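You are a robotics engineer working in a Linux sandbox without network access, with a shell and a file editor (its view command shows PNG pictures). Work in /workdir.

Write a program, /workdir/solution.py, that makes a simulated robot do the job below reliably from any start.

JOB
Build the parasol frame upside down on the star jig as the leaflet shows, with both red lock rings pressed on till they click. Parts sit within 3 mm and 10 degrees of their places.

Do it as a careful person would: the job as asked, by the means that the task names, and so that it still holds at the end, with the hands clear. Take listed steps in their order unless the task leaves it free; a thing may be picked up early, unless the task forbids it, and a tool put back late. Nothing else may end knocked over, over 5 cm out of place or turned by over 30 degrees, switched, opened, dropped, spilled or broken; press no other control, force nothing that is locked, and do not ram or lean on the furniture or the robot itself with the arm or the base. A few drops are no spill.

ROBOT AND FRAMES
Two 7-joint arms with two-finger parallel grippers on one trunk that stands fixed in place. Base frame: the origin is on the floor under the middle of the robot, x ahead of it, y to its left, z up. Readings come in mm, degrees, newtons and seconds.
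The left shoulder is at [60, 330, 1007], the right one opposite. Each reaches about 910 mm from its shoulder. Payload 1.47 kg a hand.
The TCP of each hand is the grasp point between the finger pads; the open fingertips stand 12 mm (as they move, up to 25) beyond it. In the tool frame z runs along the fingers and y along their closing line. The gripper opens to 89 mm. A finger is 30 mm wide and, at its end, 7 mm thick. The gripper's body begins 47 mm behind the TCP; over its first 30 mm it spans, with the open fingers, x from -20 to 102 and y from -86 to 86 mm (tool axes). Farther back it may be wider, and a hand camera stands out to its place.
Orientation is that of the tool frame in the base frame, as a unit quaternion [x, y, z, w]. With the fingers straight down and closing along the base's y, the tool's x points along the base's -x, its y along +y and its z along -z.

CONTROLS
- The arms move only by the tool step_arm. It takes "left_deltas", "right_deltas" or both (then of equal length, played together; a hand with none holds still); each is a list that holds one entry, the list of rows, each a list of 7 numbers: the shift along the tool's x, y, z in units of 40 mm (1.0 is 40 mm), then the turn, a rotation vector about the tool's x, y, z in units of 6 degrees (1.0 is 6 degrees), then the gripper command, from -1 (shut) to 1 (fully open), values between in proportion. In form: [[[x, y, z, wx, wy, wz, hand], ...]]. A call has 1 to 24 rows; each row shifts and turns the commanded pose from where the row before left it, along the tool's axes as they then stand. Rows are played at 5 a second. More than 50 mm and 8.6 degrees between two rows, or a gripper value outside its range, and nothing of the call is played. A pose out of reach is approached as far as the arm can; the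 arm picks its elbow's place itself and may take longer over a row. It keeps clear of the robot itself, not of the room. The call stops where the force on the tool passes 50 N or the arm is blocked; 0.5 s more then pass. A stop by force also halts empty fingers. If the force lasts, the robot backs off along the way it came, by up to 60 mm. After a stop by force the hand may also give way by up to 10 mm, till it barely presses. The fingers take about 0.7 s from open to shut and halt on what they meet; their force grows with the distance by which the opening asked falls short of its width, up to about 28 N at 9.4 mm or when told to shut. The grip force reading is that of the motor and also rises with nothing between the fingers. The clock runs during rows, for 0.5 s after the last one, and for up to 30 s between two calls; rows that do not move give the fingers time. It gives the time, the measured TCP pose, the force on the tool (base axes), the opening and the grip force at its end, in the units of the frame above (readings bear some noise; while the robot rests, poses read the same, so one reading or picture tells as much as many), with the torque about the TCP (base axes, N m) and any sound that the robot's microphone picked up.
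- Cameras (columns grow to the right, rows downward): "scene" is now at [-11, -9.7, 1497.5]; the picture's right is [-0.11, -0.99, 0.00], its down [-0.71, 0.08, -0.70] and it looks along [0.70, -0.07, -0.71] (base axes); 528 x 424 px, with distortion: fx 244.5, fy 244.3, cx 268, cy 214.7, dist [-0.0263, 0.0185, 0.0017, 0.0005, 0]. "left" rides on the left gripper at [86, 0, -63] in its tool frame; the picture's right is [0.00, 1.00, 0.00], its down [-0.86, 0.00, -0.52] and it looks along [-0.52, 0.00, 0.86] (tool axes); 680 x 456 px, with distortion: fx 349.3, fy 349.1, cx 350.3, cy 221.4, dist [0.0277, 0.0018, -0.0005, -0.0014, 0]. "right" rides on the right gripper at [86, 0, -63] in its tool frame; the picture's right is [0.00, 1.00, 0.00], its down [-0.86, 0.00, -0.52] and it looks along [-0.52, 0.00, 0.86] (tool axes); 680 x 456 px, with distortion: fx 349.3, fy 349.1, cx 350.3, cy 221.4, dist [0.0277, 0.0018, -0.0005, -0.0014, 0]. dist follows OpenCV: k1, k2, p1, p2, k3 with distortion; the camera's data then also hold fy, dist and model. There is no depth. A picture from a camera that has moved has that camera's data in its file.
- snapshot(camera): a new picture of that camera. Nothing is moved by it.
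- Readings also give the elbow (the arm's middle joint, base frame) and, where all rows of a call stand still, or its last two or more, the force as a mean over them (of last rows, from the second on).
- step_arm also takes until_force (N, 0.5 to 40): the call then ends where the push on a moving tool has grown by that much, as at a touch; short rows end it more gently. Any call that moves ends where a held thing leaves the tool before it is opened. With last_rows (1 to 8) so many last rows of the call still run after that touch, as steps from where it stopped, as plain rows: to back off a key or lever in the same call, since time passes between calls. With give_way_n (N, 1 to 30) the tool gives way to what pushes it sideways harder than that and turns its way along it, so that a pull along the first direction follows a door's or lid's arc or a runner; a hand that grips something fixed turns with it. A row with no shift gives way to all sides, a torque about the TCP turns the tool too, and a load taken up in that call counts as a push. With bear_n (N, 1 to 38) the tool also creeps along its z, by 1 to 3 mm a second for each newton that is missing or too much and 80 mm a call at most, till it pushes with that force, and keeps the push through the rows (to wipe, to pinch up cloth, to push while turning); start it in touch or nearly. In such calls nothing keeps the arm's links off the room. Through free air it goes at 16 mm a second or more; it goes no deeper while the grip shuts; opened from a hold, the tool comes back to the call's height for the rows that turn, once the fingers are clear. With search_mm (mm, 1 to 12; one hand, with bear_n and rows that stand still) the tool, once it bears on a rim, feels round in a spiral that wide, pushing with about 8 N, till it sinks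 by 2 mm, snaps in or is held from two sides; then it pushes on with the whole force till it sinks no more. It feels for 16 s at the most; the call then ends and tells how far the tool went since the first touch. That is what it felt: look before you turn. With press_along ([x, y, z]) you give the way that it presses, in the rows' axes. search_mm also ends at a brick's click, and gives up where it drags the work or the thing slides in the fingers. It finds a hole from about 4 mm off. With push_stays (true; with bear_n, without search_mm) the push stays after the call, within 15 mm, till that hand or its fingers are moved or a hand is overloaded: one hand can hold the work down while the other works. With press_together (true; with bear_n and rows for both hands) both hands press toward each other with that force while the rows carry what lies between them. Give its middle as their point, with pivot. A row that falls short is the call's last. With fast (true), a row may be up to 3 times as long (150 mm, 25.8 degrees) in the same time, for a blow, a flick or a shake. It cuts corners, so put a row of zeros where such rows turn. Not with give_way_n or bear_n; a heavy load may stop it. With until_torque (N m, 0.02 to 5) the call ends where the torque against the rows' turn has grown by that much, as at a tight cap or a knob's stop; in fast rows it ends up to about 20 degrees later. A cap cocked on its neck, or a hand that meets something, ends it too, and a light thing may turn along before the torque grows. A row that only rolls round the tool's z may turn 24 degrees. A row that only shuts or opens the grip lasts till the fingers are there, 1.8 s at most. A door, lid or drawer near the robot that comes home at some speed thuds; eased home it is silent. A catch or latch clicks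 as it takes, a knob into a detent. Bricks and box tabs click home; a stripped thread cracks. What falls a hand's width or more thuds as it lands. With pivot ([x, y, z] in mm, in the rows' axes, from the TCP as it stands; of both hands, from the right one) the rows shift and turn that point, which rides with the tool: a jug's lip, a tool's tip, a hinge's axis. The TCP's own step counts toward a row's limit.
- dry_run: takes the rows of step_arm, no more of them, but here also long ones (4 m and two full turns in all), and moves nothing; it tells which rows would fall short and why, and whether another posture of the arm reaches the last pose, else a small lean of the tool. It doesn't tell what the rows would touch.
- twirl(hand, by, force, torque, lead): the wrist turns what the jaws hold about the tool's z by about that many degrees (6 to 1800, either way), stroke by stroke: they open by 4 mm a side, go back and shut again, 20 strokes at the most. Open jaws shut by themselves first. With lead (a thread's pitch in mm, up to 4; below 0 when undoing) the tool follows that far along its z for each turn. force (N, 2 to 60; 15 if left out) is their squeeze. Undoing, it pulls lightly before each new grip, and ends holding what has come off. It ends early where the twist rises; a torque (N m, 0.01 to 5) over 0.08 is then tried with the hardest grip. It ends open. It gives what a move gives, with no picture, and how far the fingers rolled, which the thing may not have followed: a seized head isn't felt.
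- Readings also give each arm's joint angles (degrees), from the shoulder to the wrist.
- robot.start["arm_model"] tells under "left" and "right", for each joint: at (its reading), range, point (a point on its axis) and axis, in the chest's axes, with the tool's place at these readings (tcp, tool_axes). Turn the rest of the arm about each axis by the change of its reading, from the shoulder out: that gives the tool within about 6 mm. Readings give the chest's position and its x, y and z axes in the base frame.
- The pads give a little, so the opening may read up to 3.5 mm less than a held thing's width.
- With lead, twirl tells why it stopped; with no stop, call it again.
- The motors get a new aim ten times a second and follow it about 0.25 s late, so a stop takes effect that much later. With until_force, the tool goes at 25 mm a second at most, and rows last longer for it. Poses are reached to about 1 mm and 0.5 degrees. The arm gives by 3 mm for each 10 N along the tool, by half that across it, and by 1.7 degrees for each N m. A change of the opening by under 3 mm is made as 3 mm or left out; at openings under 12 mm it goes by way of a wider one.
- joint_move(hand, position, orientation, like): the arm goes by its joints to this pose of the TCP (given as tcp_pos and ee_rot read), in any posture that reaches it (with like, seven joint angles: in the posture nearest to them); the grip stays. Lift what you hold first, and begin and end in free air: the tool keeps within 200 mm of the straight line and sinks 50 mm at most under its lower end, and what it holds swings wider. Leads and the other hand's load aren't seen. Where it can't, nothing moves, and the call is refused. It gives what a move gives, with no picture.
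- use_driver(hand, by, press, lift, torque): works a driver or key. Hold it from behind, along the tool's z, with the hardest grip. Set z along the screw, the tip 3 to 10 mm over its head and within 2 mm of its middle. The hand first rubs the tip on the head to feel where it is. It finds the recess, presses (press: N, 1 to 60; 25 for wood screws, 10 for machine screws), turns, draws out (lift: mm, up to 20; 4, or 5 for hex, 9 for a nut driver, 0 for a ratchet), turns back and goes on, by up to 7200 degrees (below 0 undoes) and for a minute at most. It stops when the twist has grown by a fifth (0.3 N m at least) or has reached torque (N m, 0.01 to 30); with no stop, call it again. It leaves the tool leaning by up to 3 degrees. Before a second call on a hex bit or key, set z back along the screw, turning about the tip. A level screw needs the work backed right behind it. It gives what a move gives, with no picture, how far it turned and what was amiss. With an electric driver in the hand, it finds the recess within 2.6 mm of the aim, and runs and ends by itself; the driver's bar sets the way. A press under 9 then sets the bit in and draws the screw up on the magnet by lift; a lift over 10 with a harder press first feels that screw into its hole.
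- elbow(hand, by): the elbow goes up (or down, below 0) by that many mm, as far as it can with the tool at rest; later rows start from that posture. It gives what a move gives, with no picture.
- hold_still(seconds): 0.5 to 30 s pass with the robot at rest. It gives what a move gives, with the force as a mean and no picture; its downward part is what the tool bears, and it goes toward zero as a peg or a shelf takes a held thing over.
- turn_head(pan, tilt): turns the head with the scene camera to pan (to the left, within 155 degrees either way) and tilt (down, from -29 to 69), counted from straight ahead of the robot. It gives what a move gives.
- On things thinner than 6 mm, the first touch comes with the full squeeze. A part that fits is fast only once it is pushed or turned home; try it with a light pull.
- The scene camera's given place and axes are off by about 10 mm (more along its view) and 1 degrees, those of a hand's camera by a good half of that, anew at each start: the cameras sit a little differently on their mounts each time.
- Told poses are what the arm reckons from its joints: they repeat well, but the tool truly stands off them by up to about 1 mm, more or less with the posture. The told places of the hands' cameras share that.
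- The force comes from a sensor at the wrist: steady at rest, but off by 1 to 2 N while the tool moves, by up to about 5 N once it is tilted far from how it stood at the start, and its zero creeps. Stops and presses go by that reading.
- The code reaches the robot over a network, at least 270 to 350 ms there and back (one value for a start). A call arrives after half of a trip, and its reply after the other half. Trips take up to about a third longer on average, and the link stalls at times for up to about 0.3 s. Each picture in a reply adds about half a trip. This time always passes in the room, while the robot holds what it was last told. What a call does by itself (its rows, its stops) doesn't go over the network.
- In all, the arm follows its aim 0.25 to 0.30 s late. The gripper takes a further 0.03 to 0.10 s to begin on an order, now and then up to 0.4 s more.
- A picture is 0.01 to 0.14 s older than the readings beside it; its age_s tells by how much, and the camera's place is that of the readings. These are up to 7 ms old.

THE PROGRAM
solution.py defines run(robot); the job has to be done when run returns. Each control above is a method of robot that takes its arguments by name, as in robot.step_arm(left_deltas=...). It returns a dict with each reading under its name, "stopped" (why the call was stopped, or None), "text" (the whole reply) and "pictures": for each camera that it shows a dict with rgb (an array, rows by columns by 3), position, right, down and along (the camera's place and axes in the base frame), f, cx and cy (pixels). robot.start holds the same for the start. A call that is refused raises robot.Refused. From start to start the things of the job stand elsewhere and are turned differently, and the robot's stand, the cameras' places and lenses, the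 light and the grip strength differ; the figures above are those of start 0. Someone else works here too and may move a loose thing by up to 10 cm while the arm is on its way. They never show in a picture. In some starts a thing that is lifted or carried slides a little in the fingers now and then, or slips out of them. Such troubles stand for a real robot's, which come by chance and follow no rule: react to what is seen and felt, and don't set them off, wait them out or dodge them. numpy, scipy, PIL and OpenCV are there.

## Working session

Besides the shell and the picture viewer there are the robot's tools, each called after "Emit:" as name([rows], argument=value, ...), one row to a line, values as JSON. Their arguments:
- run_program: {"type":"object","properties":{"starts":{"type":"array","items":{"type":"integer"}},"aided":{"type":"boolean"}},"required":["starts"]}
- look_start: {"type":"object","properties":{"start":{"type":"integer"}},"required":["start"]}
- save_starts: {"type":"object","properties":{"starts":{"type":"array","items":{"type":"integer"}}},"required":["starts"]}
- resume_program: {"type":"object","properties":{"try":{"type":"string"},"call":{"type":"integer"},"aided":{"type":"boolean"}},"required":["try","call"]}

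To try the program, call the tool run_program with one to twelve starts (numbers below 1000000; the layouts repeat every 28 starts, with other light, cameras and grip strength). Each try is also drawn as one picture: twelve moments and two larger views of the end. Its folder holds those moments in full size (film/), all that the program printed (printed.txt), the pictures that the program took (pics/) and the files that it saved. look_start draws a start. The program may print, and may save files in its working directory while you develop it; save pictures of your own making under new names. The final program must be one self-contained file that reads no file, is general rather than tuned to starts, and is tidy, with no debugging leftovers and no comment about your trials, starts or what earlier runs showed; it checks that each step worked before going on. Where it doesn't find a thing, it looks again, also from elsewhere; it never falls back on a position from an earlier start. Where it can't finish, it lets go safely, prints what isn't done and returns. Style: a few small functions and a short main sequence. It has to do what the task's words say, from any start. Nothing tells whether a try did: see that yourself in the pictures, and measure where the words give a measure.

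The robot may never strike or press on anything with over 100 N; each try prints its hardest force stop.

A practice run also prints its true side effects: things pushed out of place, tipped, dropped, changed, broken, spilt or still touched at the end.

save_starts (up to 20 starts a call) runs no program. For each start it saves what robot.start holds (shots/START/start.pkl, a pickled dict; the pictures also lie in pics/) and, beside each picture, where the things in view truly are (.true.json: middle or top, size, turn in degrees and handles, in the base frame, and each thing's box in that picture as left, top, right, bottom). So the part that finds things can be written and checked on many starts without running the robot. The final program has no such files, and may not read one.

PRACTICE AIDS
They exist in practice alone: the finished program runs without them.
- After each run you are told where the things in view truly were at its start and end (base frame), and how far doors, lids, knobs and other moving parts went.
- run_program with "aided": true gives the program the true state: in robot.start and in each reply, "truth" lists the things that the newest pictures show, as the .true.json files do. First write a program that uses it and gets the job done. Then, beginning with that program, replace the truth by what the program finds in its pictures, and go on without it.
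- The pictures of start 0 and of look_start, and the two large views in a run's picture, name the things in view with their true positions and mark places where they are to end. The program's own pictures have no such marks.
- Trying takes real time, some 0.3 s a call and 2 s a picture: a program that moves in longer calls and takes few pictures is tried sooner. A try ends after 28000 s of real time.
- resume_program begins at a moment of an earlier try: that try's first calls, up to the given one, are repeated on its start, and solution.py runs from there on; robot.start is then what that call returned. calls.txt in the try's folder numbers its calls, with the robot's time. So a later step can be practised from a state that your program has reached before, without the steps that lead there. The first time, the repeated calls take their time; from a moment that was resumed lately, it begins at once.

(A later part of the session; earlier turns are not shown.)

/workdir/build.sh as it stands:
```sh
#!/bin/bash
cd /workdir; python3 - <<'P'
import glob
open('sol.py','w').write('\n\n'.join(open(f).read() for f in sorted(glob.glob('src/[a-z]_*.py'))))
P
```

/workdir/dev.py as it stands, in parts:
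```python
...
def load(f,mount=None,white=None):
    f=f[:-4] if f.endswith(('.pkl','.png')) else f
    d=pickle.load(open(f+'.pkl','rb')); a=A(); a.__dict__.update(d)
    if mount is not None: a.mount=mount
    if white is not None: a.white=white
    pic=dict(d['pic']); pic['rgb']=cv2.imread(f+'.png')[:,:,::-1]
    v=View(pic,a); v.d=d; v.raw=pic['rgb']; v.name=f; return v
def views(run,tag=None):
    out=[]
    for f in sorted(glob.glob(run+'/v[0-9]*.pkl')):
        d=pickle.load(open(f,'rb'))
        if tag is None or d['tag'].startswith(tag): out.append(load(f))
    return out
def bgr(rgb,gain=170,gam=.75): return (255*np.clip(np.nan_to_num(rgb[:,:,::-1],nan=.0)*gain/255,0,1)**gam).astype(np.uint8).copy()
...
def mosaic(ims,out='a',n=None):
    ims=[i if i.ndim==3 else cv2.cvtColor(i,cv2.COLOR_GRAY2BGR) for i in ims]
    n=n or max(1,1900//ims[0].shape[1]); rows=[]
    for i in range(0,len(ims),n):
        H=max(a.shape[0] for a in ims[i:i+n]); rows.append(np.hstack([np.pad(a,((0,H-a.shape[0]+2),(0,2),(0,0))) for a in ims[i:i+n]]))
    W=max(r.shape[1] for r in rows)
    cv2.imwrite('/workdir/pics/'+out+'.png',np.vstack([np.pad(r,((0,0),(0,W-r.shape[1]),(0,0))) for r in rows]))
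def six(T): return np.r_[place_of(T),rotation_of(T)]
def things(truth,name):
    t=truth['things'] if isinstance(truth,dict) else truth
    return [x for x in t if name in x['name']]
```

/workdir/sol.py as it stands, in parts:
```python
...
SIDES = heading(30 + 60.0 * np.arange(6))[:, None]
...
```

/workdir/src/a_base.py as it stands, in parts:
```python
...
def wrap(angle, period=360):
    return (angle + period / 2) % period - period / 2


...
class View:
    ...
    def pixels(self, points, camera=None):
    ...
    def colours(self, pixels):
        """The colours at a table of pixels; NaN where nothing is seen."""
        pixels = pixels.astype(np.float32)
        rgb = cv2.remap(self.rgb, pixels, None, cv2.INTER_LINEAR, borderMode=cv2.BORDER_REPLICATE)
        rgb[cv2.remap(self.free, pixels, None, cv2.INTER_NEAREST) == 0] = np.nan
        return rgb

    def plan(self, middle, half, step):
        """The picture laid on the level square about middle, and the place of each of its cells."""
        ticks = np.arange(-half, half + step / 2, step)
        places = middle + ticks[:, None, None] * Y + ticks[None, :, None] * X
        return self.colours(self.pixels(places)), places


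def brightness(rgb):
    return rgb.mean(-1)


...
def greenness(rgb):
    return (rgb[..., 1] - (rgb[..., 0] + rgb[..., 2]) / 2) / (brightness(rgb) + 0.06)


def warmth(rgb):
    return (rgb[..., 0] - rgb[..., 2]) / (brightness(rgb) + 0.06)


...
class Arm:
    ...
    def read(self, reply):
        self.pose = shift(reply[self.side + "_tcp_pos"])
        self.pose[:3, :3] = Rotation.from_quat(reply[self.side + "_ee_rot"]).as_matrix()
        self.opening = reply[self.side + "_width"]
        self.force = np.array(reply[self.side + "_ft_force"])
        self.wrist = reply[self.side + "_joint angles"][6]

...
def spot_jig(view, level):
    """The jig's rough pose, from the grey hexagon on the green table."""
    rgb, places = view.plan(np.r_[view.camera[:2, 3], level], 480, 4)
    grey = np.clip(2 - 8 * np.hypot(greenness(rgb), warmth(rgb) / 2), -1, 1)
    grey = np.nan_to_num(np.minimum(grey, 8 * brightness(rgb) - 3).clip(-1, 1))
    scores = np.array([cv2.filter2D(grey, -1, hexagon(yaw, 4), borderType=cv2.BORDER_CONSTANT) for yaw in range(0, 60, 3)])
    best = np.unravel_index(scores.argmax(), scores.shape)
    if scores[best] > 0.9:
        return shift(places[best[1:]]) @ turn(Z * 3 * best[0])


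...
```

Emit:
run_program(starts=[2,5,6,8,12,13,16,18,19,23,24,27], aided=true)

```text
start 2: the program crashed; ended at 30 s after 13 calls; force stops 0; side effects: none; picture: runs/010_start2/film.png
truly, at the start (base frame, mm): star jig middle [665.0, 35.0, 797.0], turned -90.0 degrees; wide notch middle [541.0, 420.0, 752.0], turned 38.0 degrees; wide runner middle [489.0, -316.0, 758.0], turned 72.0 degrees; curved rib middle [671.0, 380.0, 785.0], turned -2.0 degrees; silver stretcher middle [726.0, -193.0, 761.0], turned 9.0 degrees; curved rib middle [670.0, 354.0, 785.0], turned -2.0 degrees; silver stretcher middle [729.0, -219.0, 761.0], turned 9.0 degrees; curved rib middle [670.0, 328.0, 785.0], turned -2.0 degrees; silver stretcher middle [733.0, -245.0, 761.0], turned 9.0 degrees; curved rib middle [669.0, 302.0, 785.0], turned -2.0 degrees; silver stretcher middle [737.0, -271.0, 761.0], turned 9.0 degrees; curved rib middle [668.0, 276.0, 785.0], turned -2.0 degrees; silver stretcher middle [741.0, -296.0, 761.0], turned 9.0 degrees; curved rib middle [667.0, 250.0, 785.0], turned -2.0 degrees; silver stretcher middle [745.0, -322.0, 761.0], turned 9.0 degrees; red lock ring middle [528.0, 307.0, 753.0], turned 149.0 degrees
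truly, at the end (base frame, mm): star jig middle [665.0, 35.0, 797.0], turned -90.0 degrees; wide notch middle [541.0, 420.0, 752.0], turned 38.0 degrees; wide runner middle [489.0, -316.0, 758.0], turned 72.0 degrees; curved rib middle [671.0, 380.0, 785.0], turned -2.0 degrees; silver stretcher middle [726.0, -193.0, 761.0], turned 9.0 degrees; curved rib middle [670.0, 354.0, 785.0], turned -2.0 degrees; silver stretcher middle [729.0, -219.0, 761.0], turned 9.0 degrees; curved rib middle [670.0, 328.0, 785.0], turned -2.0 degrees; silver stretcher middle [733.0, -245.0, 761.0], turned 9.0 degrees; curved rib middle [669.0, 302.0, 785.0], turned -2.0 degrees; silver stretcher middle [737.0, -271.0, 761.0], turned 9.0 degrees; curved rib middle [668.0, 276.0, 785.0], turned -2.0 degrees; silver stretcher middle [741.0, -296.0, 761.0], turned 9.0 degrees; curved rib middle [667.0, 250.0, 785.0], turned -2.0 degrees; silver stretcher middle [745.0, -322.0, 761.0], turned 9.0 degrees; red lock ring middle [528.0, 307.0, 753.0], turned 149.0 degrees
Traceback (most recent call last):
  File "solution.py", line 6, in run
    jig=find_jig(L); log('coarse',six(jig))
  File "/workdir/sol.py", line 365, in find_jig
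    raise Trouble("the jig was not found")
sol.Trouble: the jig was not found

start 5: the program crashed; ended at 28 s after 13 calls; force stops 0; side effects: none; picture: runs/010_start5/film.png
truly, at the start (base frame, mm): star jig middle [446.0, 35.0, 797.0], turned 98.0 degrees; wide notch middle [353.0, 271.0, 750.0], turned 86.0 degrees; wide runner middle [344.0, -254.0, 758.0], turned -98.0 degrees; curved rib middle [529.0, 396.0, 785.0], turned 1.0 degrees; silver stretcher middle [529.0, -204.0, 761.0], turned 2.0 degrees; curved rib middle [530.0, 370.0, 785.0], turned 1.0 degrees; silver stretcher middle [530.0, -230.0, 761.0], turned 2.0 degrees; curved rib middle [531.0, 344.0, 785.0], turned 1.0 degrees; silver stretcher middle [531.0, -256.0, 761.0], turned 2.0 degrees; curved rib middle [531.0, 318.0, 785.0], turned 1.0 degrees; silver stretcher middle [532.0, -282.0, 761.0], turned 2.0 degrees; curved rib middle [532.0, 292.0, 785.0], turned 1.0 degrees; silver stretcher middle [533.0, -308.0, 761.0], turned 2.0 degrees; curved rib middle [532.0, 266.0, 785.0], turned 1.0 degrees; silver stretcher middle [534.0, -334.0, 761.0], turned 2.0 degrees; red lock ring middle [381.0, 382.0, 753.0], turned -177.0 degrees
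truly, at the end (base frame, mm): star jig middle [446.0, 35.0, 797.0], turned 98.0 degrees; wide notch middle [353.0, 271.0, 750.0], turned 86.0 degrees; wide runner middle [344.0, -254.0, 758.0], turned -98.0 degrees; curved rib middle [529.0, 396.0, 785.0], turned 1.0 degrees; silver stretcher middle [529.0, -204.0, 761.0], turned 2.0 degrees; curved rib middle [530.0, 370.0, 785.0], turned 1.0 degrees; silver stretcher middle [530.0, -230.0, 761.0], turned 2.0 degrees; curved rib middle [531.0, 344.0, 785.0], turned 1.0 degrees; silver stretcher middle [531.0, -256.0, 761.0], turned 2.0 degrees; curved rib middle [531.0, 318.0, 785.0], turned 1.0 degrees; silver stretcher middle [532.0, -282.0, 761.0], turned 2.0 degrees; curved rib middle [532.0, 292.0, 785.0], turned 1.0 degrees; silver stretcher middle [533.0, -308.0, 761.0], turned 2.0 degrees; curved rib middle [532.0, 266.0, 785.0], turned 1.0 degrees; silver stretcher middle [534.0, -334.0, 761.0], turned 2.0 degrees; red lock ring middle [381.0, 382.0, 753.0], turned -177.0 degrees
Traceback (most recent call last):
  File "solution.py", line 6, in run
    jig=find_jig(L); log('coarse',six(jig))
  File "/workdir/sol.py", line 365, in find_jig
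    raise Trouble("the jig was not found")
sol.Trouble: the jig was not found

start 6: the program crashed; ended at 29 s after 13 calls; force stops 0; side effects: none; picture: runs/010_start6/film.png
truly, at the start (base frame, mm): star jig middle [515.0, -15.0, 797.0], turned -90.0 degrees; wide notch middle [351.0, 327.0, 752.0], turned 131.0 degrees; wide runner middle [610.0, -281.0, 762.0], turned 48.0 degrees; curved rib middle [526.0, 357.0, 785.0], turned -5.0 degrees; silver stretcher middle [496.0, -232.0, 761.0], turned -6.0 degrees; curved rib middle [524.0, 331.0, 785.0], turned -5.0 degrees; silver stretcher middle [493.0, -258.0, 761.0], turned -6.0 degrees; curved rib middle [521.0, 305.0, 785.0], turned -5.0 degrees; silver stretcher middle [491.0, -283.0, 761.0], turned -6.0 degrees; curved rib middle [519.0, 279.0, 785.0], turned -5.0 degrees; silver stretcher middle [488.0, -309.0, 761.0], turned -6.0 degrees; curved rib middle [516.0, 253.0, 785.0], turned -5.0 degrees; silver stretcher middle [485.0, -335.0, 761.0], turned -6.0 degrees; curved rib middle [514.0, 227.0, 785.0], turned -5.0 degrees; silver stretcher middle [483.0, -361.0, 761.0], turned -6.0 degrees; red lock ring middle [392.0, 264.0, 753.0], turned -95.0 degrees
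truly, at the end (base frame, mm): star jig middle [515.0, -15.0, 797.0], turned -90.0 degrees; wide notch middle [351.0, 327.0, 752.0], turned 131.0 degrees; wide runner middle [610.0, -281.0, 762.0], turned 48.0 degrees; curved rib middle [526.0, 357.0, 785.0], turned -5.0 degrees; silver stretcher middle [496.0, -232.0, 761.0], turned -6.0 degrees; curved rib middle [524.0, 331.0, 785.0], turned -5.0 degrees; silver stretcher middle [493.0, -258.0, 761.0], turned -6.0 degrees; curved rib middle [521.0, 305.0, 785.0], turned -5.0 degrees; silver stretcher middle [491.0, -283.0, 761.0], turned -6.0 degrees; curved rib middle [519.0, 279.0, 785.0], turned -5.0 degrees; silver stretcher middle [488.0, -309.0, 761.0], turned -6.0 degrees; curved rib middle [516.0, 253.0, 785.0], turned -5.0 degrees; silver stretcher middle [485.0, -335.0, 761.0], turned -6.0 degrees; curved rib middle [514.0, 227.0, 785.0], turned -5.0 degrees; silver stretcher middle [483.0, -361.0, 761.0], turned -6.0 degrees; red lock ring middle [392.0, 264.0, 753.0], turned -95.0 degrees
Traceback (most recent call last):
  File "solution.py", line 6, in run
    jig=find_jig(L); log('coarse',six(jig))
  File "/workdir/sol.py", line 365, in find_jig
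    raise Trouble("the jig was not found")
sol.Trouble: the jig was not found

start 8: the program crashed; ended at 28 s after 13 calls; force stops 0; side effects: none; picture: runs/010_start8/film.png
truly, at the start (base frame, mm): star jig middle [515.0, -15.0, 797.0], turned -90.0 degrees; wide notch middle [392.0, 377.0, 752.0], turned 88.0 degrees; wide runner middle [430.0, -404.0, 763.0], turned 150.0 degrees; curved rib middle [525.0, 340.0, 785.0], turned 0.0 degrees; silver stretcher middle [531.0, -233.0, 761.0], turned 5.0 degrees; curved rib middle [525.0, 314.0, 785.0], turned 0.0 degrees; silver stretcher middle [533.0, -259.0, 761.0], turned 5.0 degrees; curved rib middle [525.0, 288.0, 785.0], turned 0.0 degrees; silver stretcher middle [535.0, -285.0, 761.0], turned 5.0 degrees; curved rib middle [525.0, 262.0, 785.0], turned 0.0 degrees; silver stretcher middle [538.0, -311.0, 761.0], turned 5.0 degrees; curved rib middle [525.0, 236.0, 785.0], turned 0.0 degrees; silver stretcher middle [540.0, -337.0, 761.0], turned 5.0 degrees; curved rib middle [525.0, 210.0, 785.0], turned 0.0 degrees; silver stretcher middle [542.0, -363.0, 761.0], turned 5.0 degrees; red lock ring middle [351.0, 200.0, 744.0], turned 72.0 degrees
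truly, at the end (base frame, mm): star jig middle [515.0, -15.0, 797.0], turned -90.0 degrees; wide notch middle [392.0, 377.0, 752.0], turned 88.0 degrees; wide runner middle [430.0, -404.0, 763.0], turned 150.0 degrees; curved rib middle [525.0, 340.0, 785.0], turned 0.0 degrees; silver stretcher middle [531.0, -233.0, 761.0], turned 5.0 degrees; curved rib middle [525.0, 314.0, 785.0], turned 0.0 degrees; silver stretcher middle [533.0, -259.0, 761.0], turned 5.0 degrees; curved rib middle [525.0, 288.0, 785.0], turned 0.0 degrees; silver stretcher middle [535.0, -285.0, 761.0], turned 5.0 degrees; curved rib middle [525.0, 262.0, 785.0], turned 0.0 degrees; silver stretcher middle [538.0, -311.0, 761.0], turned 5.0 degrees; curved rib middle [525.0, 236.0, 785.0], turned 0.0 degrees; silver stretcher middle [540.0, -337.0, 761.0], turned 5.0 degrees; curved rib middle [525.0, 210.0, 785.0], turned 0.0 degrees; silver stretcher middle [542.0, -363.0, 761.0], turned 5.0 degrees; red lock ring middle [351.0, 200.0, 744.0], turned 72.0 degrees
Traceback (most recent call last):
  File "solution.py", line 6, in run
    jig=find_jig(L); log('coarse',six(jig))
  File "/workdir/sol.py", line 365, in find_jig
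    raise Trouble("the jig was not found")
sol.Trouble: the jig was not found

start 12: the program crashed; ended at 30 s after 13 calls; force stops 0; side effects: none; picture: runs/010_start12/film.png
truly, at the start (base frame, mm): star jig middle [565.0, 35.0, 797.0], turned -90.0 degrees; wide notch middle [402.0, 360.0, 750.0], turned -37.0 degrees; wide runner middle [407.0, -345.0, 762.0], turned -113.0 degrees; curved rib middle [575.0, 390.0, 785.0], turned 0.0 degrees; silver stretcher middle [584.0, -225.0, 761.0], turned -13.0 degrees; curved rib middle [575.0, 364.0, 785.0], turned 0.0 degrees; silver stretcher middle [579.0, -250.0, 761.0], turned -13.0 degrees; curved rib middle [575.0, 338.0, 785.0], turned 0.0 degrees; silver stretcher middle [573.0, -275.0, 761.0], turned -13.0 degrees; curved rib middle [575.0, 312.0, 785.0], turned 0.0 degrees; silver stretcher middle [567.0, -301.0, 761.0], turned -13.0 degrees; curved rib middle [575.0, 286.0, 785.0], turned 0.0 degrees; silver stretcher middle [561.0, -326.0, 761.0], turned -13.0 degrees; curved rib middle [575.0, 260.0, 785.0], turned 0.0 degrees; silver stretcher middle [556.0, -351.0, 761.0], turned -13.0 degrees; red lock ring middle [450.0, 285.0, 753.0], turned -90.0 degrees
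truly, at the end (base frame, mm): star jig middle [565.0, 35.0, 797.0], turned -90.0 degrees; wide notch middle [402.0, 360.0, 750.0], turned -37.0 degrees; wide runner middle [407.0, -345.0, 762.0], turned -113.0 degrees; curved rib middle [575.0, 390.0, 785.0], turned 0.0 degrees; silver stretcher middle [584.0, -225.0, 761.0], turned -13.0 degrees; curved rib middle [575.0, 364.0, 785.0], turned 0.0 degrees; silver stretcher middle [579.0, -250.0, 761.0], turned -13.0 degrees; curved rib middle [575.0, 338.0, 785.0], turned 0.0 degrees; silver stretcher middle [573.0, -275.0, 761.0], turned -13.0 degrees; curved rib middle [575.0, 312.0, 785.0], turned 0.0 degrees; silver stretcher middle [567.0, -301.0, 761.0], turned -13.0 degrees; curved rib middle [575.0, 286.0, 785.0], turned 0.0 degrees; silver stretcher middle [561.0, -326.0, 761.0], turned -13.0 degrees; curved rib middle [575.0, 260.0, 785.0], turned 0.0 degrees; silver stretcher middle [556.0, -351.0, 761.0], turned -13.0 degrees; red lock ring middle [450.0, 285.0, 753.0], turned -90.0 degrees
Traceback (most recent call last):
  File "solution.py", line 6, in run
    jig=find_jig(L); log('coarse',six(jig))
  File "/workdir/sol.py", line 365, in find_jig
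    raise Trouble("the jig was not found")
sol.Trouble: the jig was not found

start 13: the program crashed; ended at 28 s after 13 calls; force stops 0; side effects: none; picture: runs/010_start13/film.png
truly, at the start (base frame, mm): star jig middle [415.0, -15.0, 797.0], turned -90.0 degrees; wide notch middle [298.0, 235.0, 759.0], turned -101.0 degrees; wide runner middle [482.0, -406.0, 767.0], turned -148.0 degrees; curved rib middle [423.0, 322.0, 785.0], turned 2.0 degrees; silver stretcher middle [400.0, -286.0, 761.0], turned -9.0 degrees; curved rib middle [424.0, 296.0, 785.0], turned 2.0 degrees; silver stretcher middle [396.0, -311.0, 761.0], turned -9.0 degrees; curved rib middle [425.0, 270.0, 785.0], turned 2.0 degrees; silver stretcher middle [392.0, -337.0, 761.0], turned -9.0 degrees; curved rib middle [426.0, 244.0, 785.0], turned 2.0 degrees; silver stretcher middle [388.0, -363.0, 761.0], turned -9.0 degrees; curved rib middle [426.0, 218.0, 785.0], turned 2.0 degrees; silver stretcher middle [384.0, -388.0, 761.0], turned -9.0 degrees; curved rib middle [427.0, 192.0, 785.0], turned 2.0 degrees; silver stretcher middle [380.0, -414.0, 761.0], turned -9.0 degrees; red lock ring middle [414.0, 222.0, 753.0], turned -165.0 degrees
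truly, at the end (base frame, mm): star jig middle [415.0, -15.0, 797.0], turned -90.0 degrees; wide notch middle [298.0, 235.0, 759.0], turned -101.0 degrees; wide runner middle [482.0, -406.0, 767.0], turned -148.0 degrees; curved rib middle [423.0, 322.0, 785.0], turned 2.0 degrees; silver stretcher middle [400.0, -286.0, 761.0], turned -9.0 degrees; curved rib middle [424.0, 296.0, 785.0], turned 2.0 degrees; silver stretcher middle [396.0, -311.0, 761.0], turned -9.0 degrees; curved rib middle [425.0, 270.0, 785.0], turned 2.0 degrees; silver stretcher middle [392.0, -337.0, 761.0], turned -9.0 degrees; curved rib middle [426.0, 244.0, 785.0], turned 2.0 degrees; silver stretcher middle [388.0, -363.0, 761.0], turned -9.0 degrees; curved rib middle [426.0, 218.0, 785.0], turned 2.0 degrees; silver stretcher middle [384.0, -388.0, 761.0], turned -9.0 degrees; curved rib middle [427.0, 192.0, 785.0], turned 2.0 degrees; silver stretcher middle [380.0, -414.0, 761.0], turned -9.0 degrees; red lock ring middle [414.0, 222.0, 753.0], turned -165.0 degrees
Traceback (most recent call last):
  File "solution.py", line 6, in run
    jig=find_jig(L); log('coarse',six(jig))
  File "/workdir/sol.py", line 365, in find_jig
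    raise Trouble("the jig was not found")
sol.Trouble: the jig was not found

start 16: the program crashed; ended at 31 s after 13 calls; force stops 0; side effects: none; picture: runs/010_start16/film.png
truly, at the start (base frame, mm): star jig middle [615.0, -115.0, 797.0], turned -90.0 degrees; wide notch middle [484.0, 228.0, 759.0], turned -49.0 degrees; wide runner middle [458.0, -493.0, 762.0], turned -152.0 degrees; curved rib middle [618.0, 230.0, 785.0], turned 5.0 degrees; silver stretcher middle [606.0, -351.0, 761.0], turned 3.0 degrees; curved rib middle [620.0, 204.0, 785.0], turned 5.0 degrees; silver stretcher middle [607.0, -377.0, 761.0], turned 3.0 degrees; curved rib middle [622.0, 178.0, 785.0], turned 5.0 degrees; silver stretcher middle [609.0, -403.0, 761.0], turned 3.0 degrees; curved rib middle [624.0, 152.0, 785.0], turned 5.0 degrees; silver stretcher middle [610.0, -429.0, 761.0], turned 3.0 degrees; curved rib middle [627.0, 126.0, 785.0], turned 5.0 degrees; silver stretcher middle [612.0, -455.0, 761.0], turned 3.0 degrees; curved rib middle [629.0, 101.0, 785.0], turned 5.0 degrees; silver stretcher middle [613.0, -481.0, 761.0], turned 3.0 degrees; red lock ring middle [461.0, 113.0, 749.0], turned -66.0 degrees
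truly, at the end (base frame, mm): star jig middle [615.0, -115.0, 797.0], turned -90.0 degrees; wide notch middle [484.0, 228.0, 759.0], turned -49.0 degrees; wide runner middle [458.0, -493.0, 762.0], turned -152.0 degrees; curved rib middle [618.0, 230.0, 785.0], turned 5.0 degrees; silver stretcher middle [606.0, -351.0, 761.0], turned 3.0 degrees; curved rib middle [620.0, 204.0, 785.0], turned 5.0 degrees; silver stretcher middle [607.0, -377.0, 761.0], turned 3.0 degrees; curved rib middle [622.0, 178.0, 785.0], turned 5.0 degrees; silver stretcher middle [609.0, -403.0, 761.0], turned 3.0 degrees; curved rib middle [624.0, 152.0, 785.0], turned 5.0 degrees; silver stretcher middle [610.0, -429.0, 761.0], turned 3.0 degrees; curved rib middle [627.0, 126.0, 785.0], turned 5.0 degrees; curved rib middle [629.0, 101.0, 785.0], turned 5.0 degrees; red lock ring middle [461.0, 113.0, 749.0], turned -66.0 degrees; red lock ring middle [717.0, -354.0, 751.0], turned -176.0 degrees; stretcher holder middle [591.0, -417.0, 752.0], turned -87.0 degrees
Traceback (most recent call last):
  File "solution.py", line 6, in run
    jig=find_jig(L); log('coarse',six(jig))
  File "/workdir/sol.py", line 365, in find_jig
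    raise Trouble("the jig was not found")
sol.Trouble: the jig was not found

start 18: the program crashed; ended at 28 s after 13 calls; force stops 0; side effects: none; picture: runs/010_start18/film.png
truly, at the start (base frame, mm): star jig middle [665.0, -115.0, 797.0], turned -90.0 degrees; wide notch middle [540.0, 99.0, 759.0], turned 143.0 degrees; wide runner middle [560.0, -466.0, 767.0], turned -108.0 degrees; curved rib middle [671.0, 233.0, 785.0], turned 1.0 degrees; silver stretcher middle [694.0, -334.0, 761.0], turned -3.0 degrees; curved rib middle [672.0, 207.0, 785.0], turned 1.0 degrees; silver stretcher middle [693.0, -360.0, 761.0], turned -3.0 degrees; curved rib middle [672.0, 181.0, 785.0], turned 1.0 degrees; silver stretcher middle [691.0, -386.0, 761.0], turned -3.0 degrees; curved rib middle [673.0, 155.0, 785.0], turned 1.0 degrees; silver stretcher middle [690.0, -412.0, 761.0], turned -3.0 degrees; curved rib middle [673.0, 129.0, 785.0], turned 1.0 degrees; silver stretcher middle [688.0, -438.0, 761.0], turned -3.0 degrees; curved rib middle [674.0, 103.0, 785.0], turned 1.0 degrees; silver stretcher middle [687.0, -464.0, 761.0], turned -3.0 degrees; red lock ring middle [673.0, 144.0, 753.0], turned 47.0 degrees
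truly, at the end (base frame, mm): star jig middle [665.0, -115.0, 797.0], turned -90.0 degrees; wide notch middle [540.0, 99.0, 759.0], turned 143.0 degrees; wide runner middle [560.0, -466.0, 767.0], turned -108.0 degrees; curved rib middle [671.0, 233.0, 785.0], turned 1.0 degrees; silver stretcher middle [694.0, -334.0, 761.0], turned -3.0 degrees; curved rib middle [672.0, 207.0, 785.0], turned 1.0 degrees; silver stretcher middle [693.0, -360.0, 761.0], turned -3.0 degrees; curved rib middle [672.0, 181.0, 785.0], turned 1.0 degrees; silver stretcher middle [691.0, -386.0, 761.0], turned -3.0 degrees; curved rib middle [673.0, 155.0, 785.0], turned 1.0 degrees; silver stretcher middle [690.0, -412.0, 761.0], turned -3.0 degrees; curved rib middle [673.0, 129.0, 785.0], turned 1.0 degrees; silver stretcher middle [688.0, -438.0, 761.0], turned -3.0 degrees; curved rib middle [674.0, 103.0, 785.0], turned 1.0 degrees; silver stretcher middle [687.0, -464.0, 761.0], turned -3.0 degrees; red lock ring middle [673.0, 144.0, 753.0], turned 47.0 degrees
Traceback (most recent call last):
  File "solution.py", line 6, in run
    jig=find_jig(L); log('coarse',six(jig))
  File "/workdir/sol.py", line 365, in find_jig
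    raise Trouble("the jig was not found")
sol.Trouble: the jig was not found

start 19: the program crashed; ended at 29 s after 13 calls; force stops 0; side effects: none; picture: runs/010_start19/film.png
truly, at the start (base frame, mm): star jig middle [565.0, 85.0, 797.0], turned -90.0 degrees; wide notch middle [415.0, 428.0, 756.0], turned 106.0 degrees; wide runner middle [438.0, -192.0, 767.0], turned 87.0 degrees; curved rib middle [578.0, 430.0, 785.0], turned -4.0 degrees; silver stretcher middle [539.0, -136.0, 761.0], turned 3.0 degrees; curved rib middle [576.0, 404.0, 785.0], turned -4.0 degrees; silver stretcher middle [541.0, -162.0, 761.0], turned 3.0 degrees; curved rib middle [574.0, 378.0, 785.0], turned -4.0 degrees; silver stretcher middle [542.0, -188.0, 761.0], turned 3.0 degrees; curved rib middle [572.0, 353.0, 785.0], turned -4.0 degrees; silver stretcher middle [544.0, -213.0, 761.0], turned 3.0 degrees; curved rib middle [570.0, 327.0, 785.0], turned -4.0 degrees; silver stretcher middle [545.0, -239.0, 761.0], turned 3.0 degrees; curved rib middle [568.0, 301.0, 785.0], turned -4.0 degrees; silver stretcher middle [546.0, -265.0, 761.0], turned 3.0 degrees; red lock ring middle [572.0, 320.0, 753.0], turned 12.0 degrees
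truly, at the end (base frame, mm): star jig middle [565.0, 85.0, 797.0], turned -90.0 degrees; wide notch middle [415.0, 428.0, 756.0], turned 106.0 degrees; wide runner middle [438.0, -192.0, 767.0], turned 87.0 degrees; curved rib middle [578.0, 430.0, 785.0], turned -4.0 degrees; silver stretcher middle [539.0, -136.0, 761.0], turned 3.0 degrees; curved rib middle [576.0, 404.0, 785.0], turned -4.0 degrees; silver stretcher middle [541.0, -162.0, 761.0], turned 3.0 degrees; curved rib middle [574.0, 378.0, 785.0], turned -4.0 degrees; silver stretcher middle [542.0, -188.0, 761.0], turned 3.0 degrees; curved rib middle [572.0, 353.0, 785.0], turned -4.0 degrees; silver stretcher middle [544.0, -213.0, 761.0], turned 3.0 degrees; curved rib middle [570.0, 327.0, 785.0], turned -4.0 degrees; silver stretcher middle [545.0, -239.0, 761.0], turned 3.0 degrees; curved rib middle [568.0, 301.0, 785.0], turned -4.0 degrees; silver stretcher middle [546.0, -265.0, 761.0], turned 3.0 degrees; red lock ring middle [572.0, 320.0, 753.0], turned 12.0 degrees
Traceback (most recent call last):
  File "solution.py", line 6, in run
    jig=find_jig(L); log('coarse',six(jig))
  File "/workdir/sol.py", line 365, in find_jig
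    raise Trouble("the jig was not found")
sol.Trouble: the jig was not found

start 23: the program ran to its end; ended at 91 s after 43 calls; force stops 0; side effects: none; picture: runs/010_start23/film.png
truly, at the start (base frame, mm): star jig middle [715.0, -15.0, 797.0], turned -90.0 degrees; wide notch middle [554.0, 275.0, 756.0], turned -125.0 degrees; wide runner middle [535.0, -377.0, 758.0], turned 10.0 degrees; curved rib middle [714.0, 325.0, 785.0], turned 4.0 degrees; silver stretcher middle [714.0, -240.0, 761.0], turned 0.0 degrees; curved rib middle [716.0, 300.0, 785.0], turned 4.0 degrees; silver stretcher middle [714.0, -266.0, 761.0], turned 0.0 degrees; curved rib middle [718.0, 274.0, 785.0], turned 4.0 degrees; silver stretcher middle [714.0, -292.0, 761.0], turned 0.0 degrees; curved rib middle [719.0, 248.0, 785.0], turned 4.0 degrees; silver stretcher middle [714.0, -318.0, 761.0], turned 0.0 degrees; curved rib middle [721.0, 222.0, 785.0], turned 4.0 degrees; silver stretcher middle [714.0, -344.0, 761.0], turned 0.0 degrees; curved rib middle [723.0, 196.0, 785.0], turned 4.0 degrees; silver stretcher middle [714.0, -370.0, 761.0], turned 0.0 degrees; red lock ring middle [713.0, 318.0, 753.0], turned 107.0 degrees
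truly, at the end (base frame, mm): star jig middle [715.0, -15.0, 797.0], turned -90.0 degrees; wide notch middle [554.0, 275.0, 756.0], turned -125.0 degrees; wide runner middle [535.0, -377.0, 758.0], turned 10.0 degrees; curved rib middle [714.0, 325.0, 785.0], turned 4.0 degrees; curved rib middle [716.0, 300.0, 785.0], turned 4.0 degrees; curved rib middle [718.0, 274.0, 785.0], turned 4.0 degrees; curved rib middle [719.0, 248.0, 785.0], turned 4.0 degrees; curved rib middle [721.0, 222.0, 785.0], turned 4.0 degrees; curved rib middle [723.0, 196.0, 785.0], turned 4.0 degrees; red lock ring middle [713.0, 318.0, 753.0], turned 107.0 degrees; red lock ring middle [651.0, -267.0, 753.0], turned -19.0 degrees; stretcher holder middle [695.0, -305.0, 752.0], turned -90.0 degrees
left [ 6.09  4.08 -6.11 -0.31  0.15 -0.14] [713.9  -16.16 746.32   0.     0.07  29.95] [146.28 150.92 137.08]
right [-5.87 -0.81  8.48 -0.08  0.01  0.68] [715.   -15.49 746.62  -0.04   0.08  29.97] [142.39 144.66 132.95]

start 24: the program crashed; ended at 29 s after 13 calls; force stops 0; side effects: none; picture: runs/010_start24/film.png
truly, at the start (base frame, mm): star jig middle [615.0, -15.0, 797.0], turned -90.0 degrees; wide notch middle [463.0, 324.0, 759.0], turned 41.0 degrees; wide runner middle [485.0, -353.0, 762.0], turned -106.0 degrees; curved rib middle [615.0, 358.0, 785.0], turned 4.0 degrees; silver stretcher middle [633.0, -237.0, 761.0], turned 4.0 degrees; curved rib middle [617.0, 333.0, 785.0], turned 4.0 degrees; silver stretcher middle [635.0, -263.0, 761.0], turned 4.0 degrees; curved rib middle [619.0, 307.0, 785.0], turned 4.0 degrees; silver stretcher middle [637.0, -288.0, 761.0], turned 4.0 degrees; curved rib middle [621.0, 281.0, 785.0],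 turned 4.0 degrees; silver stretcher middle [639.0, -314.0, 761.0], turned 4.0 degrees; curved rib middle [623.0, 255.0, 785.0], turned 4.0 degrees; silver stretcher middle [641.0, -340.0, 761.0], turned 4.0 degrees; curved rib middle [625.0, 229.0, 785.0], turned 4.0 degrees; silver stretcher middle [643.0, -366.0, 761.0], turned 4.0 degrees; red lock ring middle [461.0, 263.0, 750.0], turned -56.0 degrees
truly, at the end (base frame, mm): star jig middle [615.0, -15.0, 797.0], turned -90.0 degrees; wide notch middle [463.0, 324.0, 759.0], turned 41.0 degrees; wide runner middle [485.0, -353.0, 762.0], turned -106.0 degrees; curved rib middle [615.0, 358.0, 785.0], turned 4.0 degrees; silver stretcher middle [633.0, -237.0, 761.0], turned 4.0 degrees; curved rib middle [617.0, 333.0, 785.0], turned 4.0 degrees; silver stretcher middle [635.0, -263.0, 761.0], turned 4.0 degrees; curved rib middle [619.0, 307.0, 785.0], turned 4.0 degrees; silver stretcher middle [637.0, -288.0, 761.0], turned 4.0 degrees; curved rib middle [621.0, 281.0, 785.0], turned 4.0 degrees; silver stretcher middle [639.0, -314.0, 761.0], turned 4.0 degrees; curved rib middle [623.0, 255.0, 785.0], turned 4.0 degrees; silver stretcher middle [641.0, -340.0, 761.0], turned 4.0 degrees; curved rib middle [625.0, 229.0, 785.0], turned 4.0 degrees; silver stretcher middle [643.0, -366.0, 761.0], turned 4.0 degrees; red lock ring middle [461.0, 263.0, 750.0], turned -56.0 degrees
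Traceback (most recent call last):
  File "solution.py", line 6, in run
    jig=find_jig(L); log('coarse',six(jig))
  File "/workdir/sol.py", line 365, in find_jig
    raise Trouble("the jig was not found")
sol.Trouble: the jig was not found

start 27: the program ran to its end; ended at 94 s after 43 calls; force stops 0; side effects: none; picture: runs/010_start27/film.png
truly, at the start (base frame, mm): star jig middle [665.0, 85.0, 797.0], turned -90.0 degrees; wide notch middle [502.0, 419.0, 750.0], turned 154.0 degrees; wide runner middle [523.0, -321.0, 758.0], turned 30.0 degrees; curved rib middle [681.0, 433.0, 785.0], turned 1.0 degrees; silver stretcher middle [714.0, -133.0, 761.0], turned 13.0 degrees; curved rib middle [681.0, 407.0, 785.0], turned 1.0 degrees; silver stretcher middle [719.0, -158.0, 761.0], turned 13.0 degrees; curved rib middle [682.0, 381.0, 785.0], turned 1.0 degrees; silver stretcher middle [725.0, -183.0, 761.0], turned 13.0 degrees; curved rib middle [682.0, 355.0, 785.0], turned 1.0 degrees; silver stretcher middle [731.0, -209.0, 761.0], turned 13.0 degrees; curved rib middle [682.0, 329.0, 785.0], turned 1.0 degrees; silver stretcher middle [736.0, -234.0, 761.0], turned 13.0 degrees; curved rib middle [682.0, 303.0, 785.0], turned 1.0 degrees; silver stretcher middle [742.0, -260.0, 761.0], turned 13.0 degrees; red lock ring middle [520.0, 334.0, 750.0], turned 26.0 degrees
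truly, at the end (base frame, mm): star jig middle [665.0, 85.0, 797.0], turned -90.0 degrees; wide notch middle [502.0, 419.0, 750.0], turned 154.0 degrees; wide runner middle [523.0, -321.0, 758.0], turned 30.0 degrees; curved rib middle [681.0, 433.0, 785.0], turned 1.0 degrees; curved rib middle [681.0, 407.0, 785.0], turned 1.0 degrees; curved rib middle [682.0, 381.0, 785.0], turned 1.0 degrees; curved rib middle [682.0, 355.0, 785.0], turned 1.0 degrees; curved rib middle [682.0, 329.0, 785.0], turned 1.0 degrees; curved rib middle [682.0, 303.0, 785.0], turned 1.0 degrees; red lock ring middle [520.0, 334.0, 750.0], turned 26.0 degrees; red lock ring middle [605.0, -153.0, 753.0], turned 59.0 degrees; curved rib holder middle [652.0, 367.0, 775.0], turned -89.0 degrees
left [ 1.32 -0.16 -8.73 -0.23  0.09  0.69] [664.48  86.02 746.96   0.03   0.06  29.54] [145.43 144.58 128.22]
right [-0.55 -1.93 -4.5  -0.3   0.31 -0.23] [664.46  84.55 744.79  -0.12   0.21  30.22] [152.03 155.39 143.17]
```

```bash
cd /workdir && cat > /tmp/t.py <<'EOF'
import sys; sys.path.insert(0,'/workdir')
from dev import *
ims=[]
for r in sorted(glob.glob('runs/010_*')):
    v=load(r+'/v000')
    rgb, places = v.plan(np.r_[v.camera[:2, 3], 745], 480, 4)
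    j=things(v.d['truth'],'jig')[0]['centre']
    pl=np.nanmedian(v.colours(v.pixels(np.array([*j[:2],745])+SIDES*np.arange(40,120,10)[:,None])),axis=(0,1))
    gr=np.nanmedian(v.colours(v.pixels(np.array([*j[:2],745])+SIDES*np.arange(148,160,3)[:,None])),axis=(0,1))
    print(r,pl,greenness(pl).round(2),warmth(pl).round(2),'|',gr,greenness(gr).round(2),warmth(gr).round(2))
    ims.append(cv2.resize(bgr(v.rgb,gam=1),None,fx=.68,fy=.68,interpolation=cv2.INTER_AREA))
mosaic(ims)
EOF
python3 /tmp/t.py
```

```text
runs/010_start12 [0.91 0.92 0.88] 0.02 0.03 | [0.66 0.68 0.65] 0.03 0.02
runs/010_start13 [1.05 1.02 0.96] 0.01 0.09 | [0.78 0.77 0.71] 0.03 0.08
runs/010_start16 [1.15 1.13 1.06] 0.02 0.08 | [0.61 0.65 0.57] 0.09 0.06
runs/010_start18 [1.17 1.14 1.02] 0.04 0.13 | [0.82 0.82 0.72] 0.06 0.12
runs/010_start19 [0.89 0.93 0.92] 0.03 -0.03 | [0.7  0.75 0.74] 0.04 -0.04
runs/010_start2 [1.02 1.   0.94] 0.03 0.08 | [0.73 0.75 0.68] 0.06 0.07
runs/010_start23 [0.87 0.87 0.8 ] 0.04 0.08 | [0.65 0.67 0.6 ] 0.06 0.07
runs/010_start24 [0.9  0.81 0.73] -0.0 0.19 | [0.68 0.66 0.58] 0.04 0.13
runs/010_start27 [0.86 0.79 0.7 ] 0.02 0.19 | [0.64 0.64 0.56] 0.06 0.12
runs/010_start5 [1.1  1.12 1.05] 0.03 0.05 | [0.64 0.8  0.63] 0.21 0.01
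runs/010_start6 [1.08 1.   0.92] -0.0 0.15 | [0.73 0.7  0.63] 0.03 0.13
runs/010_start8 [1.06 0.98 0.91] -0.01 0.15 | [0.75 0.75 0.69] 0.04 0.08
```

View /workdir/pics/a.png

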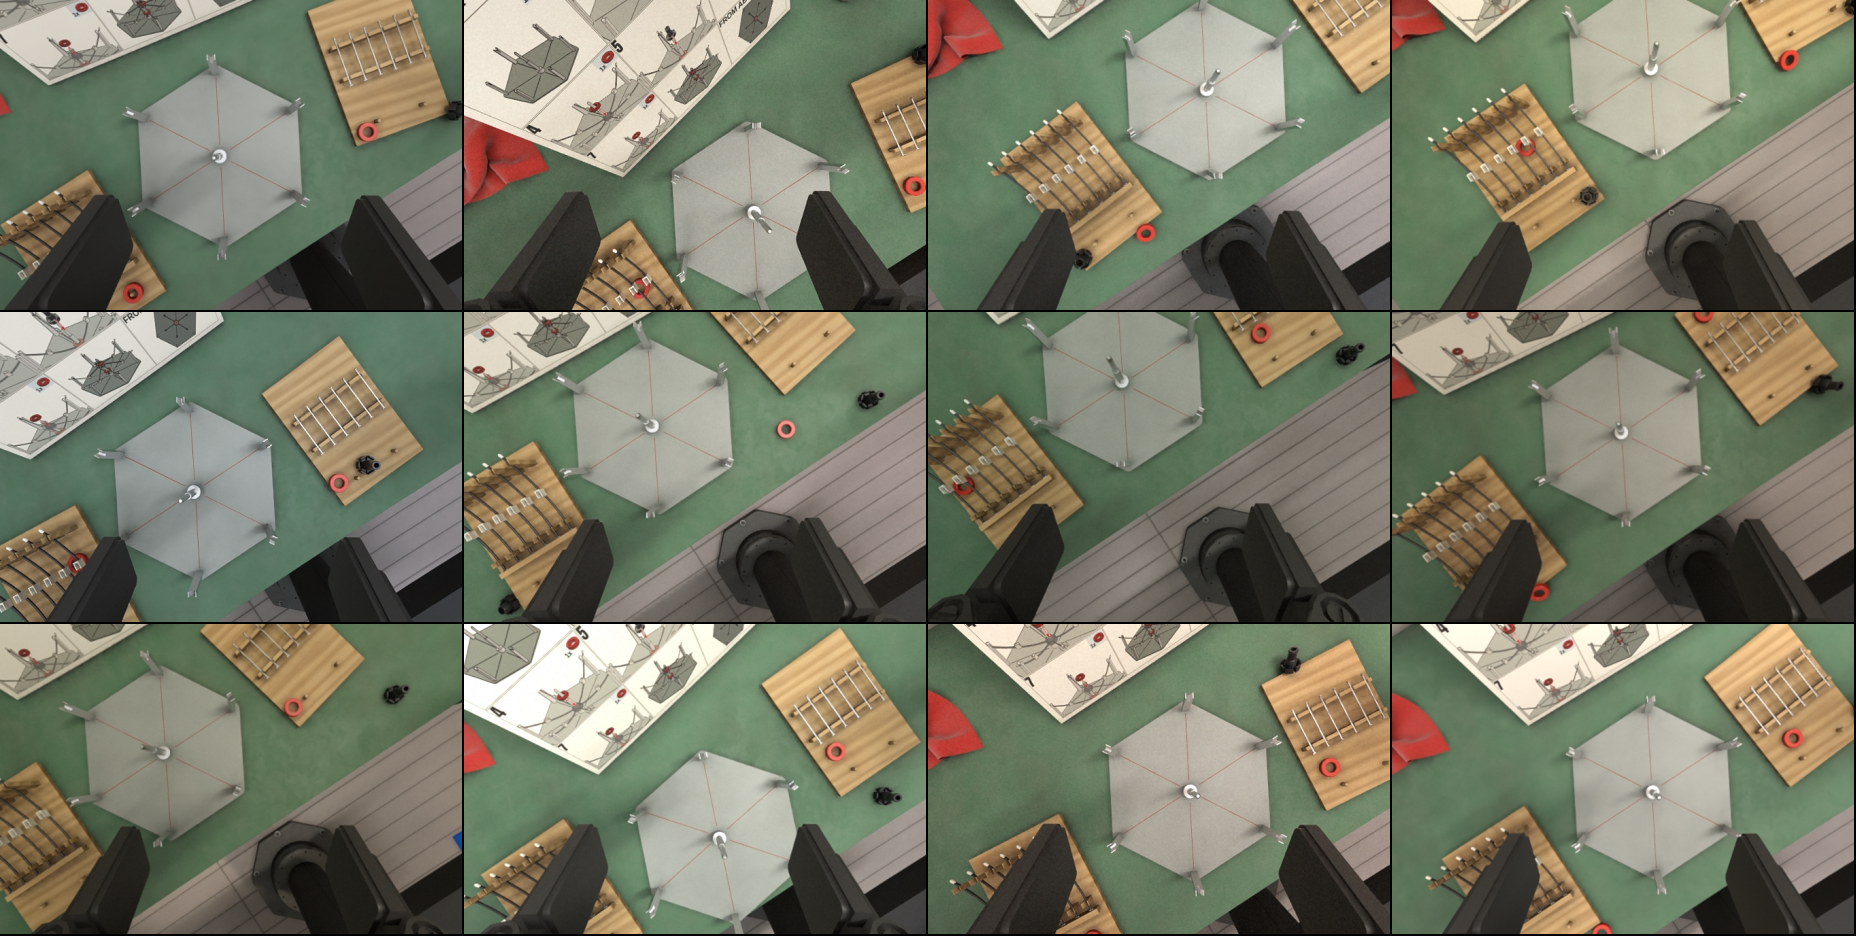

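```bash
cd /workdir && python3 - <<'EOF'
s=open('src/a_base.py').read()
old=s[s.index("    grey = np.clip(2 - 8"):s.index("    scores = np.array([cv2.filter2D")]
new='''    grey = np.nan_to_num(np.min([2 - 16 * greenness(rgb), 4 - 10 * warmth(rgb), 8 * brightness(rgb) - 3], 0).clip(-1, 1))
'''
s=s.replace(old,new); open('src/a_base.py','w').write(s)
EOF
./build.sh; sed -i 's/    if scores\[best\] > 0.9:/    spot_jig.s=scores[best]\n&/' sol.py; cat > /tmp/t.py <<'EOF'
import sys; sys.path.insert(0,'/workdir')
from dev import *
for r in sorted(glob.glob('runs/010_*')):
    o=[]
    vs=views(r,'over'); j=things(vs[0].d['truth'],'jig')[0]
    for v in vs:
        T=spot_jig(v,745); o.append(f"{spot_jig.s:.2f} "+('-' if T is None else f"{(T[:2,3]-j['centre'][:2]).round()} {wrap(six(T)[5]-j['yaw'],60):.0f}"))
    print(r[9:],' | '.join(o))
EOF
python3 /tmp/t.py; ./build.sh; cat runs/010_start23/log.txt | cut -c1-150 | head -30
python3 - <<'EOF'
import sys; sys.path.insert(0,'/workdir')
from dev import *
vs=views('/workdir/runs/010_start27'); print([v.d['tag'] for v in vs])
mosaic([cv2.resize(bgr(v.rgb,gam=1),None,fx=.55,fy=.55,interpolation=cv2.INTER_AREA) for v in vs])
EOF
```

```text
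start12 1.59 [8. 0.] 0 | 1.61 [ 8. -3.] 0 | 1.18 [ 8. -4.] 0 | 1.65 [11. -0.] 0 | 1.50 [8. 5.] 0
start13 1.52 [10.  2.] 0 | 1.42 [11.  3.] 0 | 1.13 [10. -2.] 0 | 1.75 [11. -2.] 0 | 0.68 -
start16 1.84 [-3. -1.] 0 | 1.32 [-2. -1.] 0 | 1.71 [-4. -2.] 0 | 1.10 [-3. -2.] 0 | 1.64 [-3. -2.] 0
start18 1.66 [-3.  9.] 0 | 1.16 [-4. 10.] 0 | 1.71 [0. 9.] 0 | 0.98 [-0. 13.] 3 | 1.81 [-4.  6.] 0
start19 1.68 [-4.  9.] 0 | 1.79 [-4.  5.] 0 | 1.01 [3. 9.] 0 | 1.82 [0. 9.] 0 | 1.54 [-0.  9.] 0
start2 1.86 [0. 4.] 0 | 1.69 [-3.  5.] 0 | 1.48 [-4.  0.] 0 | 1.50 [-4.  4.] 0 | 1.85 [-0.  1.] 0
start23 1.68 [6. 2.] 0
start24 1.82 [2. 2.] 0 | 1.83 [3. 2.] 0 | 1.51 [ 2. -2.] 0 | 1.52 [-2.  2.] 0 | 1.74 [1. 2.] 0
start27 1.82 [4. 5.] 0
start5 1.65 [7. 3.] 1 | 1.57 [8. 8.] 1 | 0.80 - | 1.80 [7. 4.] 1 | 0.80 -
start6 1.71 [ 3. -2.] 0 | 1.57 [ 3. -1.] 0 | 1.20 [ 3. -2.] 0 | 1.74 [ 3. -2.] 0 | 1.26 [6. 2.] 0
start8 1.83 [2. 2.] 0 | 1.69 [2. 3.] 0 | 1.21 [ 2. -2.] 0 | 1.85 [-2.  2.] 0 | 1.31 [6. 2.] 0
#1 step_arm right n=24  t=5.6 [395.2, -463.5, 1033.5] F [0.0, -0.2, 0.2] w 88.8 gf 0.0 j7 -28.9  
#2 step_arm right n=5  t=7.4 [399.7, -499.9, 1021.4] F [0.1, -0.2, 0.0] w 88.8 gf 0.1 j7 -16.3  
#3 step_arm left n=24  t=13.1 [527.1, 22.3, 1076.9] F [0.1, -0.1, 0.2] w 88.8 gf 0.1 j7 2.4  
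#4 step_arm left n=1  t=14.2 [526.9, 22.4, 1076.8] F [-0.1, -0.1, 0.2] w 88.8 gf 0.1 j7 2.3  
#5 look v000 left over
coarse [721.1 -12.8 745.    0.    0.   30. ]
#6 step_arm left n=14  t=18.5 [672.5, -57.4, 929.4] F [-0.1, 0.1, 0.4] w 88.8 gf 0.1 j7 -73.5  
#7 look v001 left cal
#8 step_arm left n=15  t=22.9 [633.9, 25.9, 857.9] F [-0.1, 0.0, 0.5] w 88.8 gf 0.1 j7 -38.4  
#9 look v002 left cal
#10 step_arm left n=9  t=26.1 [719.9, -11.2, 951.3] F [-0.1, -0.2, 0.3] w 88.8 gf 0.1 j7 -12.2  
#11 look v003 left cal
#12 step_arm left n=14  t=30.4 [729.7, 52.7, 929.7] F [-0.2, 0.0, 0.2] w 88.8 gf 0.1 j7 55.1  
#13 look v004 left cal
#14 step_arm left n=11  t=34.4 [623.4, 306.0, 1028.6] F [-0.3, 0.0, -0.1] w 88.8 gf 0.0 j7 7.4  
#15 look v005 left zone
[{'name': 'star jig', 'centre': [715.0, -15.0, 797.0], 'size': [320.0, 281.0, 114.0], 'yaw': -90.0, 'tilt': 0, 'foot_top_z': [740.0, 854.0]}, {'name':
#16 step_arm left n=10  t=37.9 [540.1, 263.5, 873.5] F [0.2, 0.0, 0.2] w 88.8 gf 0.1 j7 -38.4  
#17 look v006 left near0 wide notch
#18 step_arm left n=10  t=41.5 [496.8, 282.1, 838.6] F [-0.1, 0.0, 0.0] w 88.8 gf 0.1 j7 46.8  
#19 look v007 left near1 wide notch
#20 step_arm left n=9  t=46.1 [700.1, 305.6, 870.7] F [-0.2, 0.5, 0.0] w 88.8 gf 0.0 j7 -21.7  
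#21 look v008 left near0 red lock ring
#22 step_arm left n=10  t=49.6 [655.3, 319.9, 835.5] F [-0.2, 0.0, 0.1] w 88.8 gf 0.0 j7 20.3  
#23 look v009 left near1 red lock ring
#24 step_arm left n=6  t=52.3 [677.8, 265.5, 927.5] F [-0.4, 0.1, 0.3] w 88.8 gf 0.0 j7 11.0  
#25 look v010 left rack
#26 step_arm left n=12  t=56.0 [399.3, 501.2, 1020.5] F [-0.2, -0.1, 0.2] w 88.8 gf 0.0 j7 -29.3  
#27 step_arm right n=15  t=59.9 [720.0, -80.7, 931.8] F [-0.4, 0.5, 0.0] w 88.8 gf 0.0 j7 64.4  
#28 look v011 right cal
['over', 'cal', 'cal', 'cal', 'cal', 'zone', 'near0 wide notch', 'near1 wide notch', 'near0 red lock ring', 'near1 red lock ring', 'rack', 'cal', 'cal', 'cal', 'cal', 'zone', 'near0 wide runner', 'near1 wide runner', 'rack']
```

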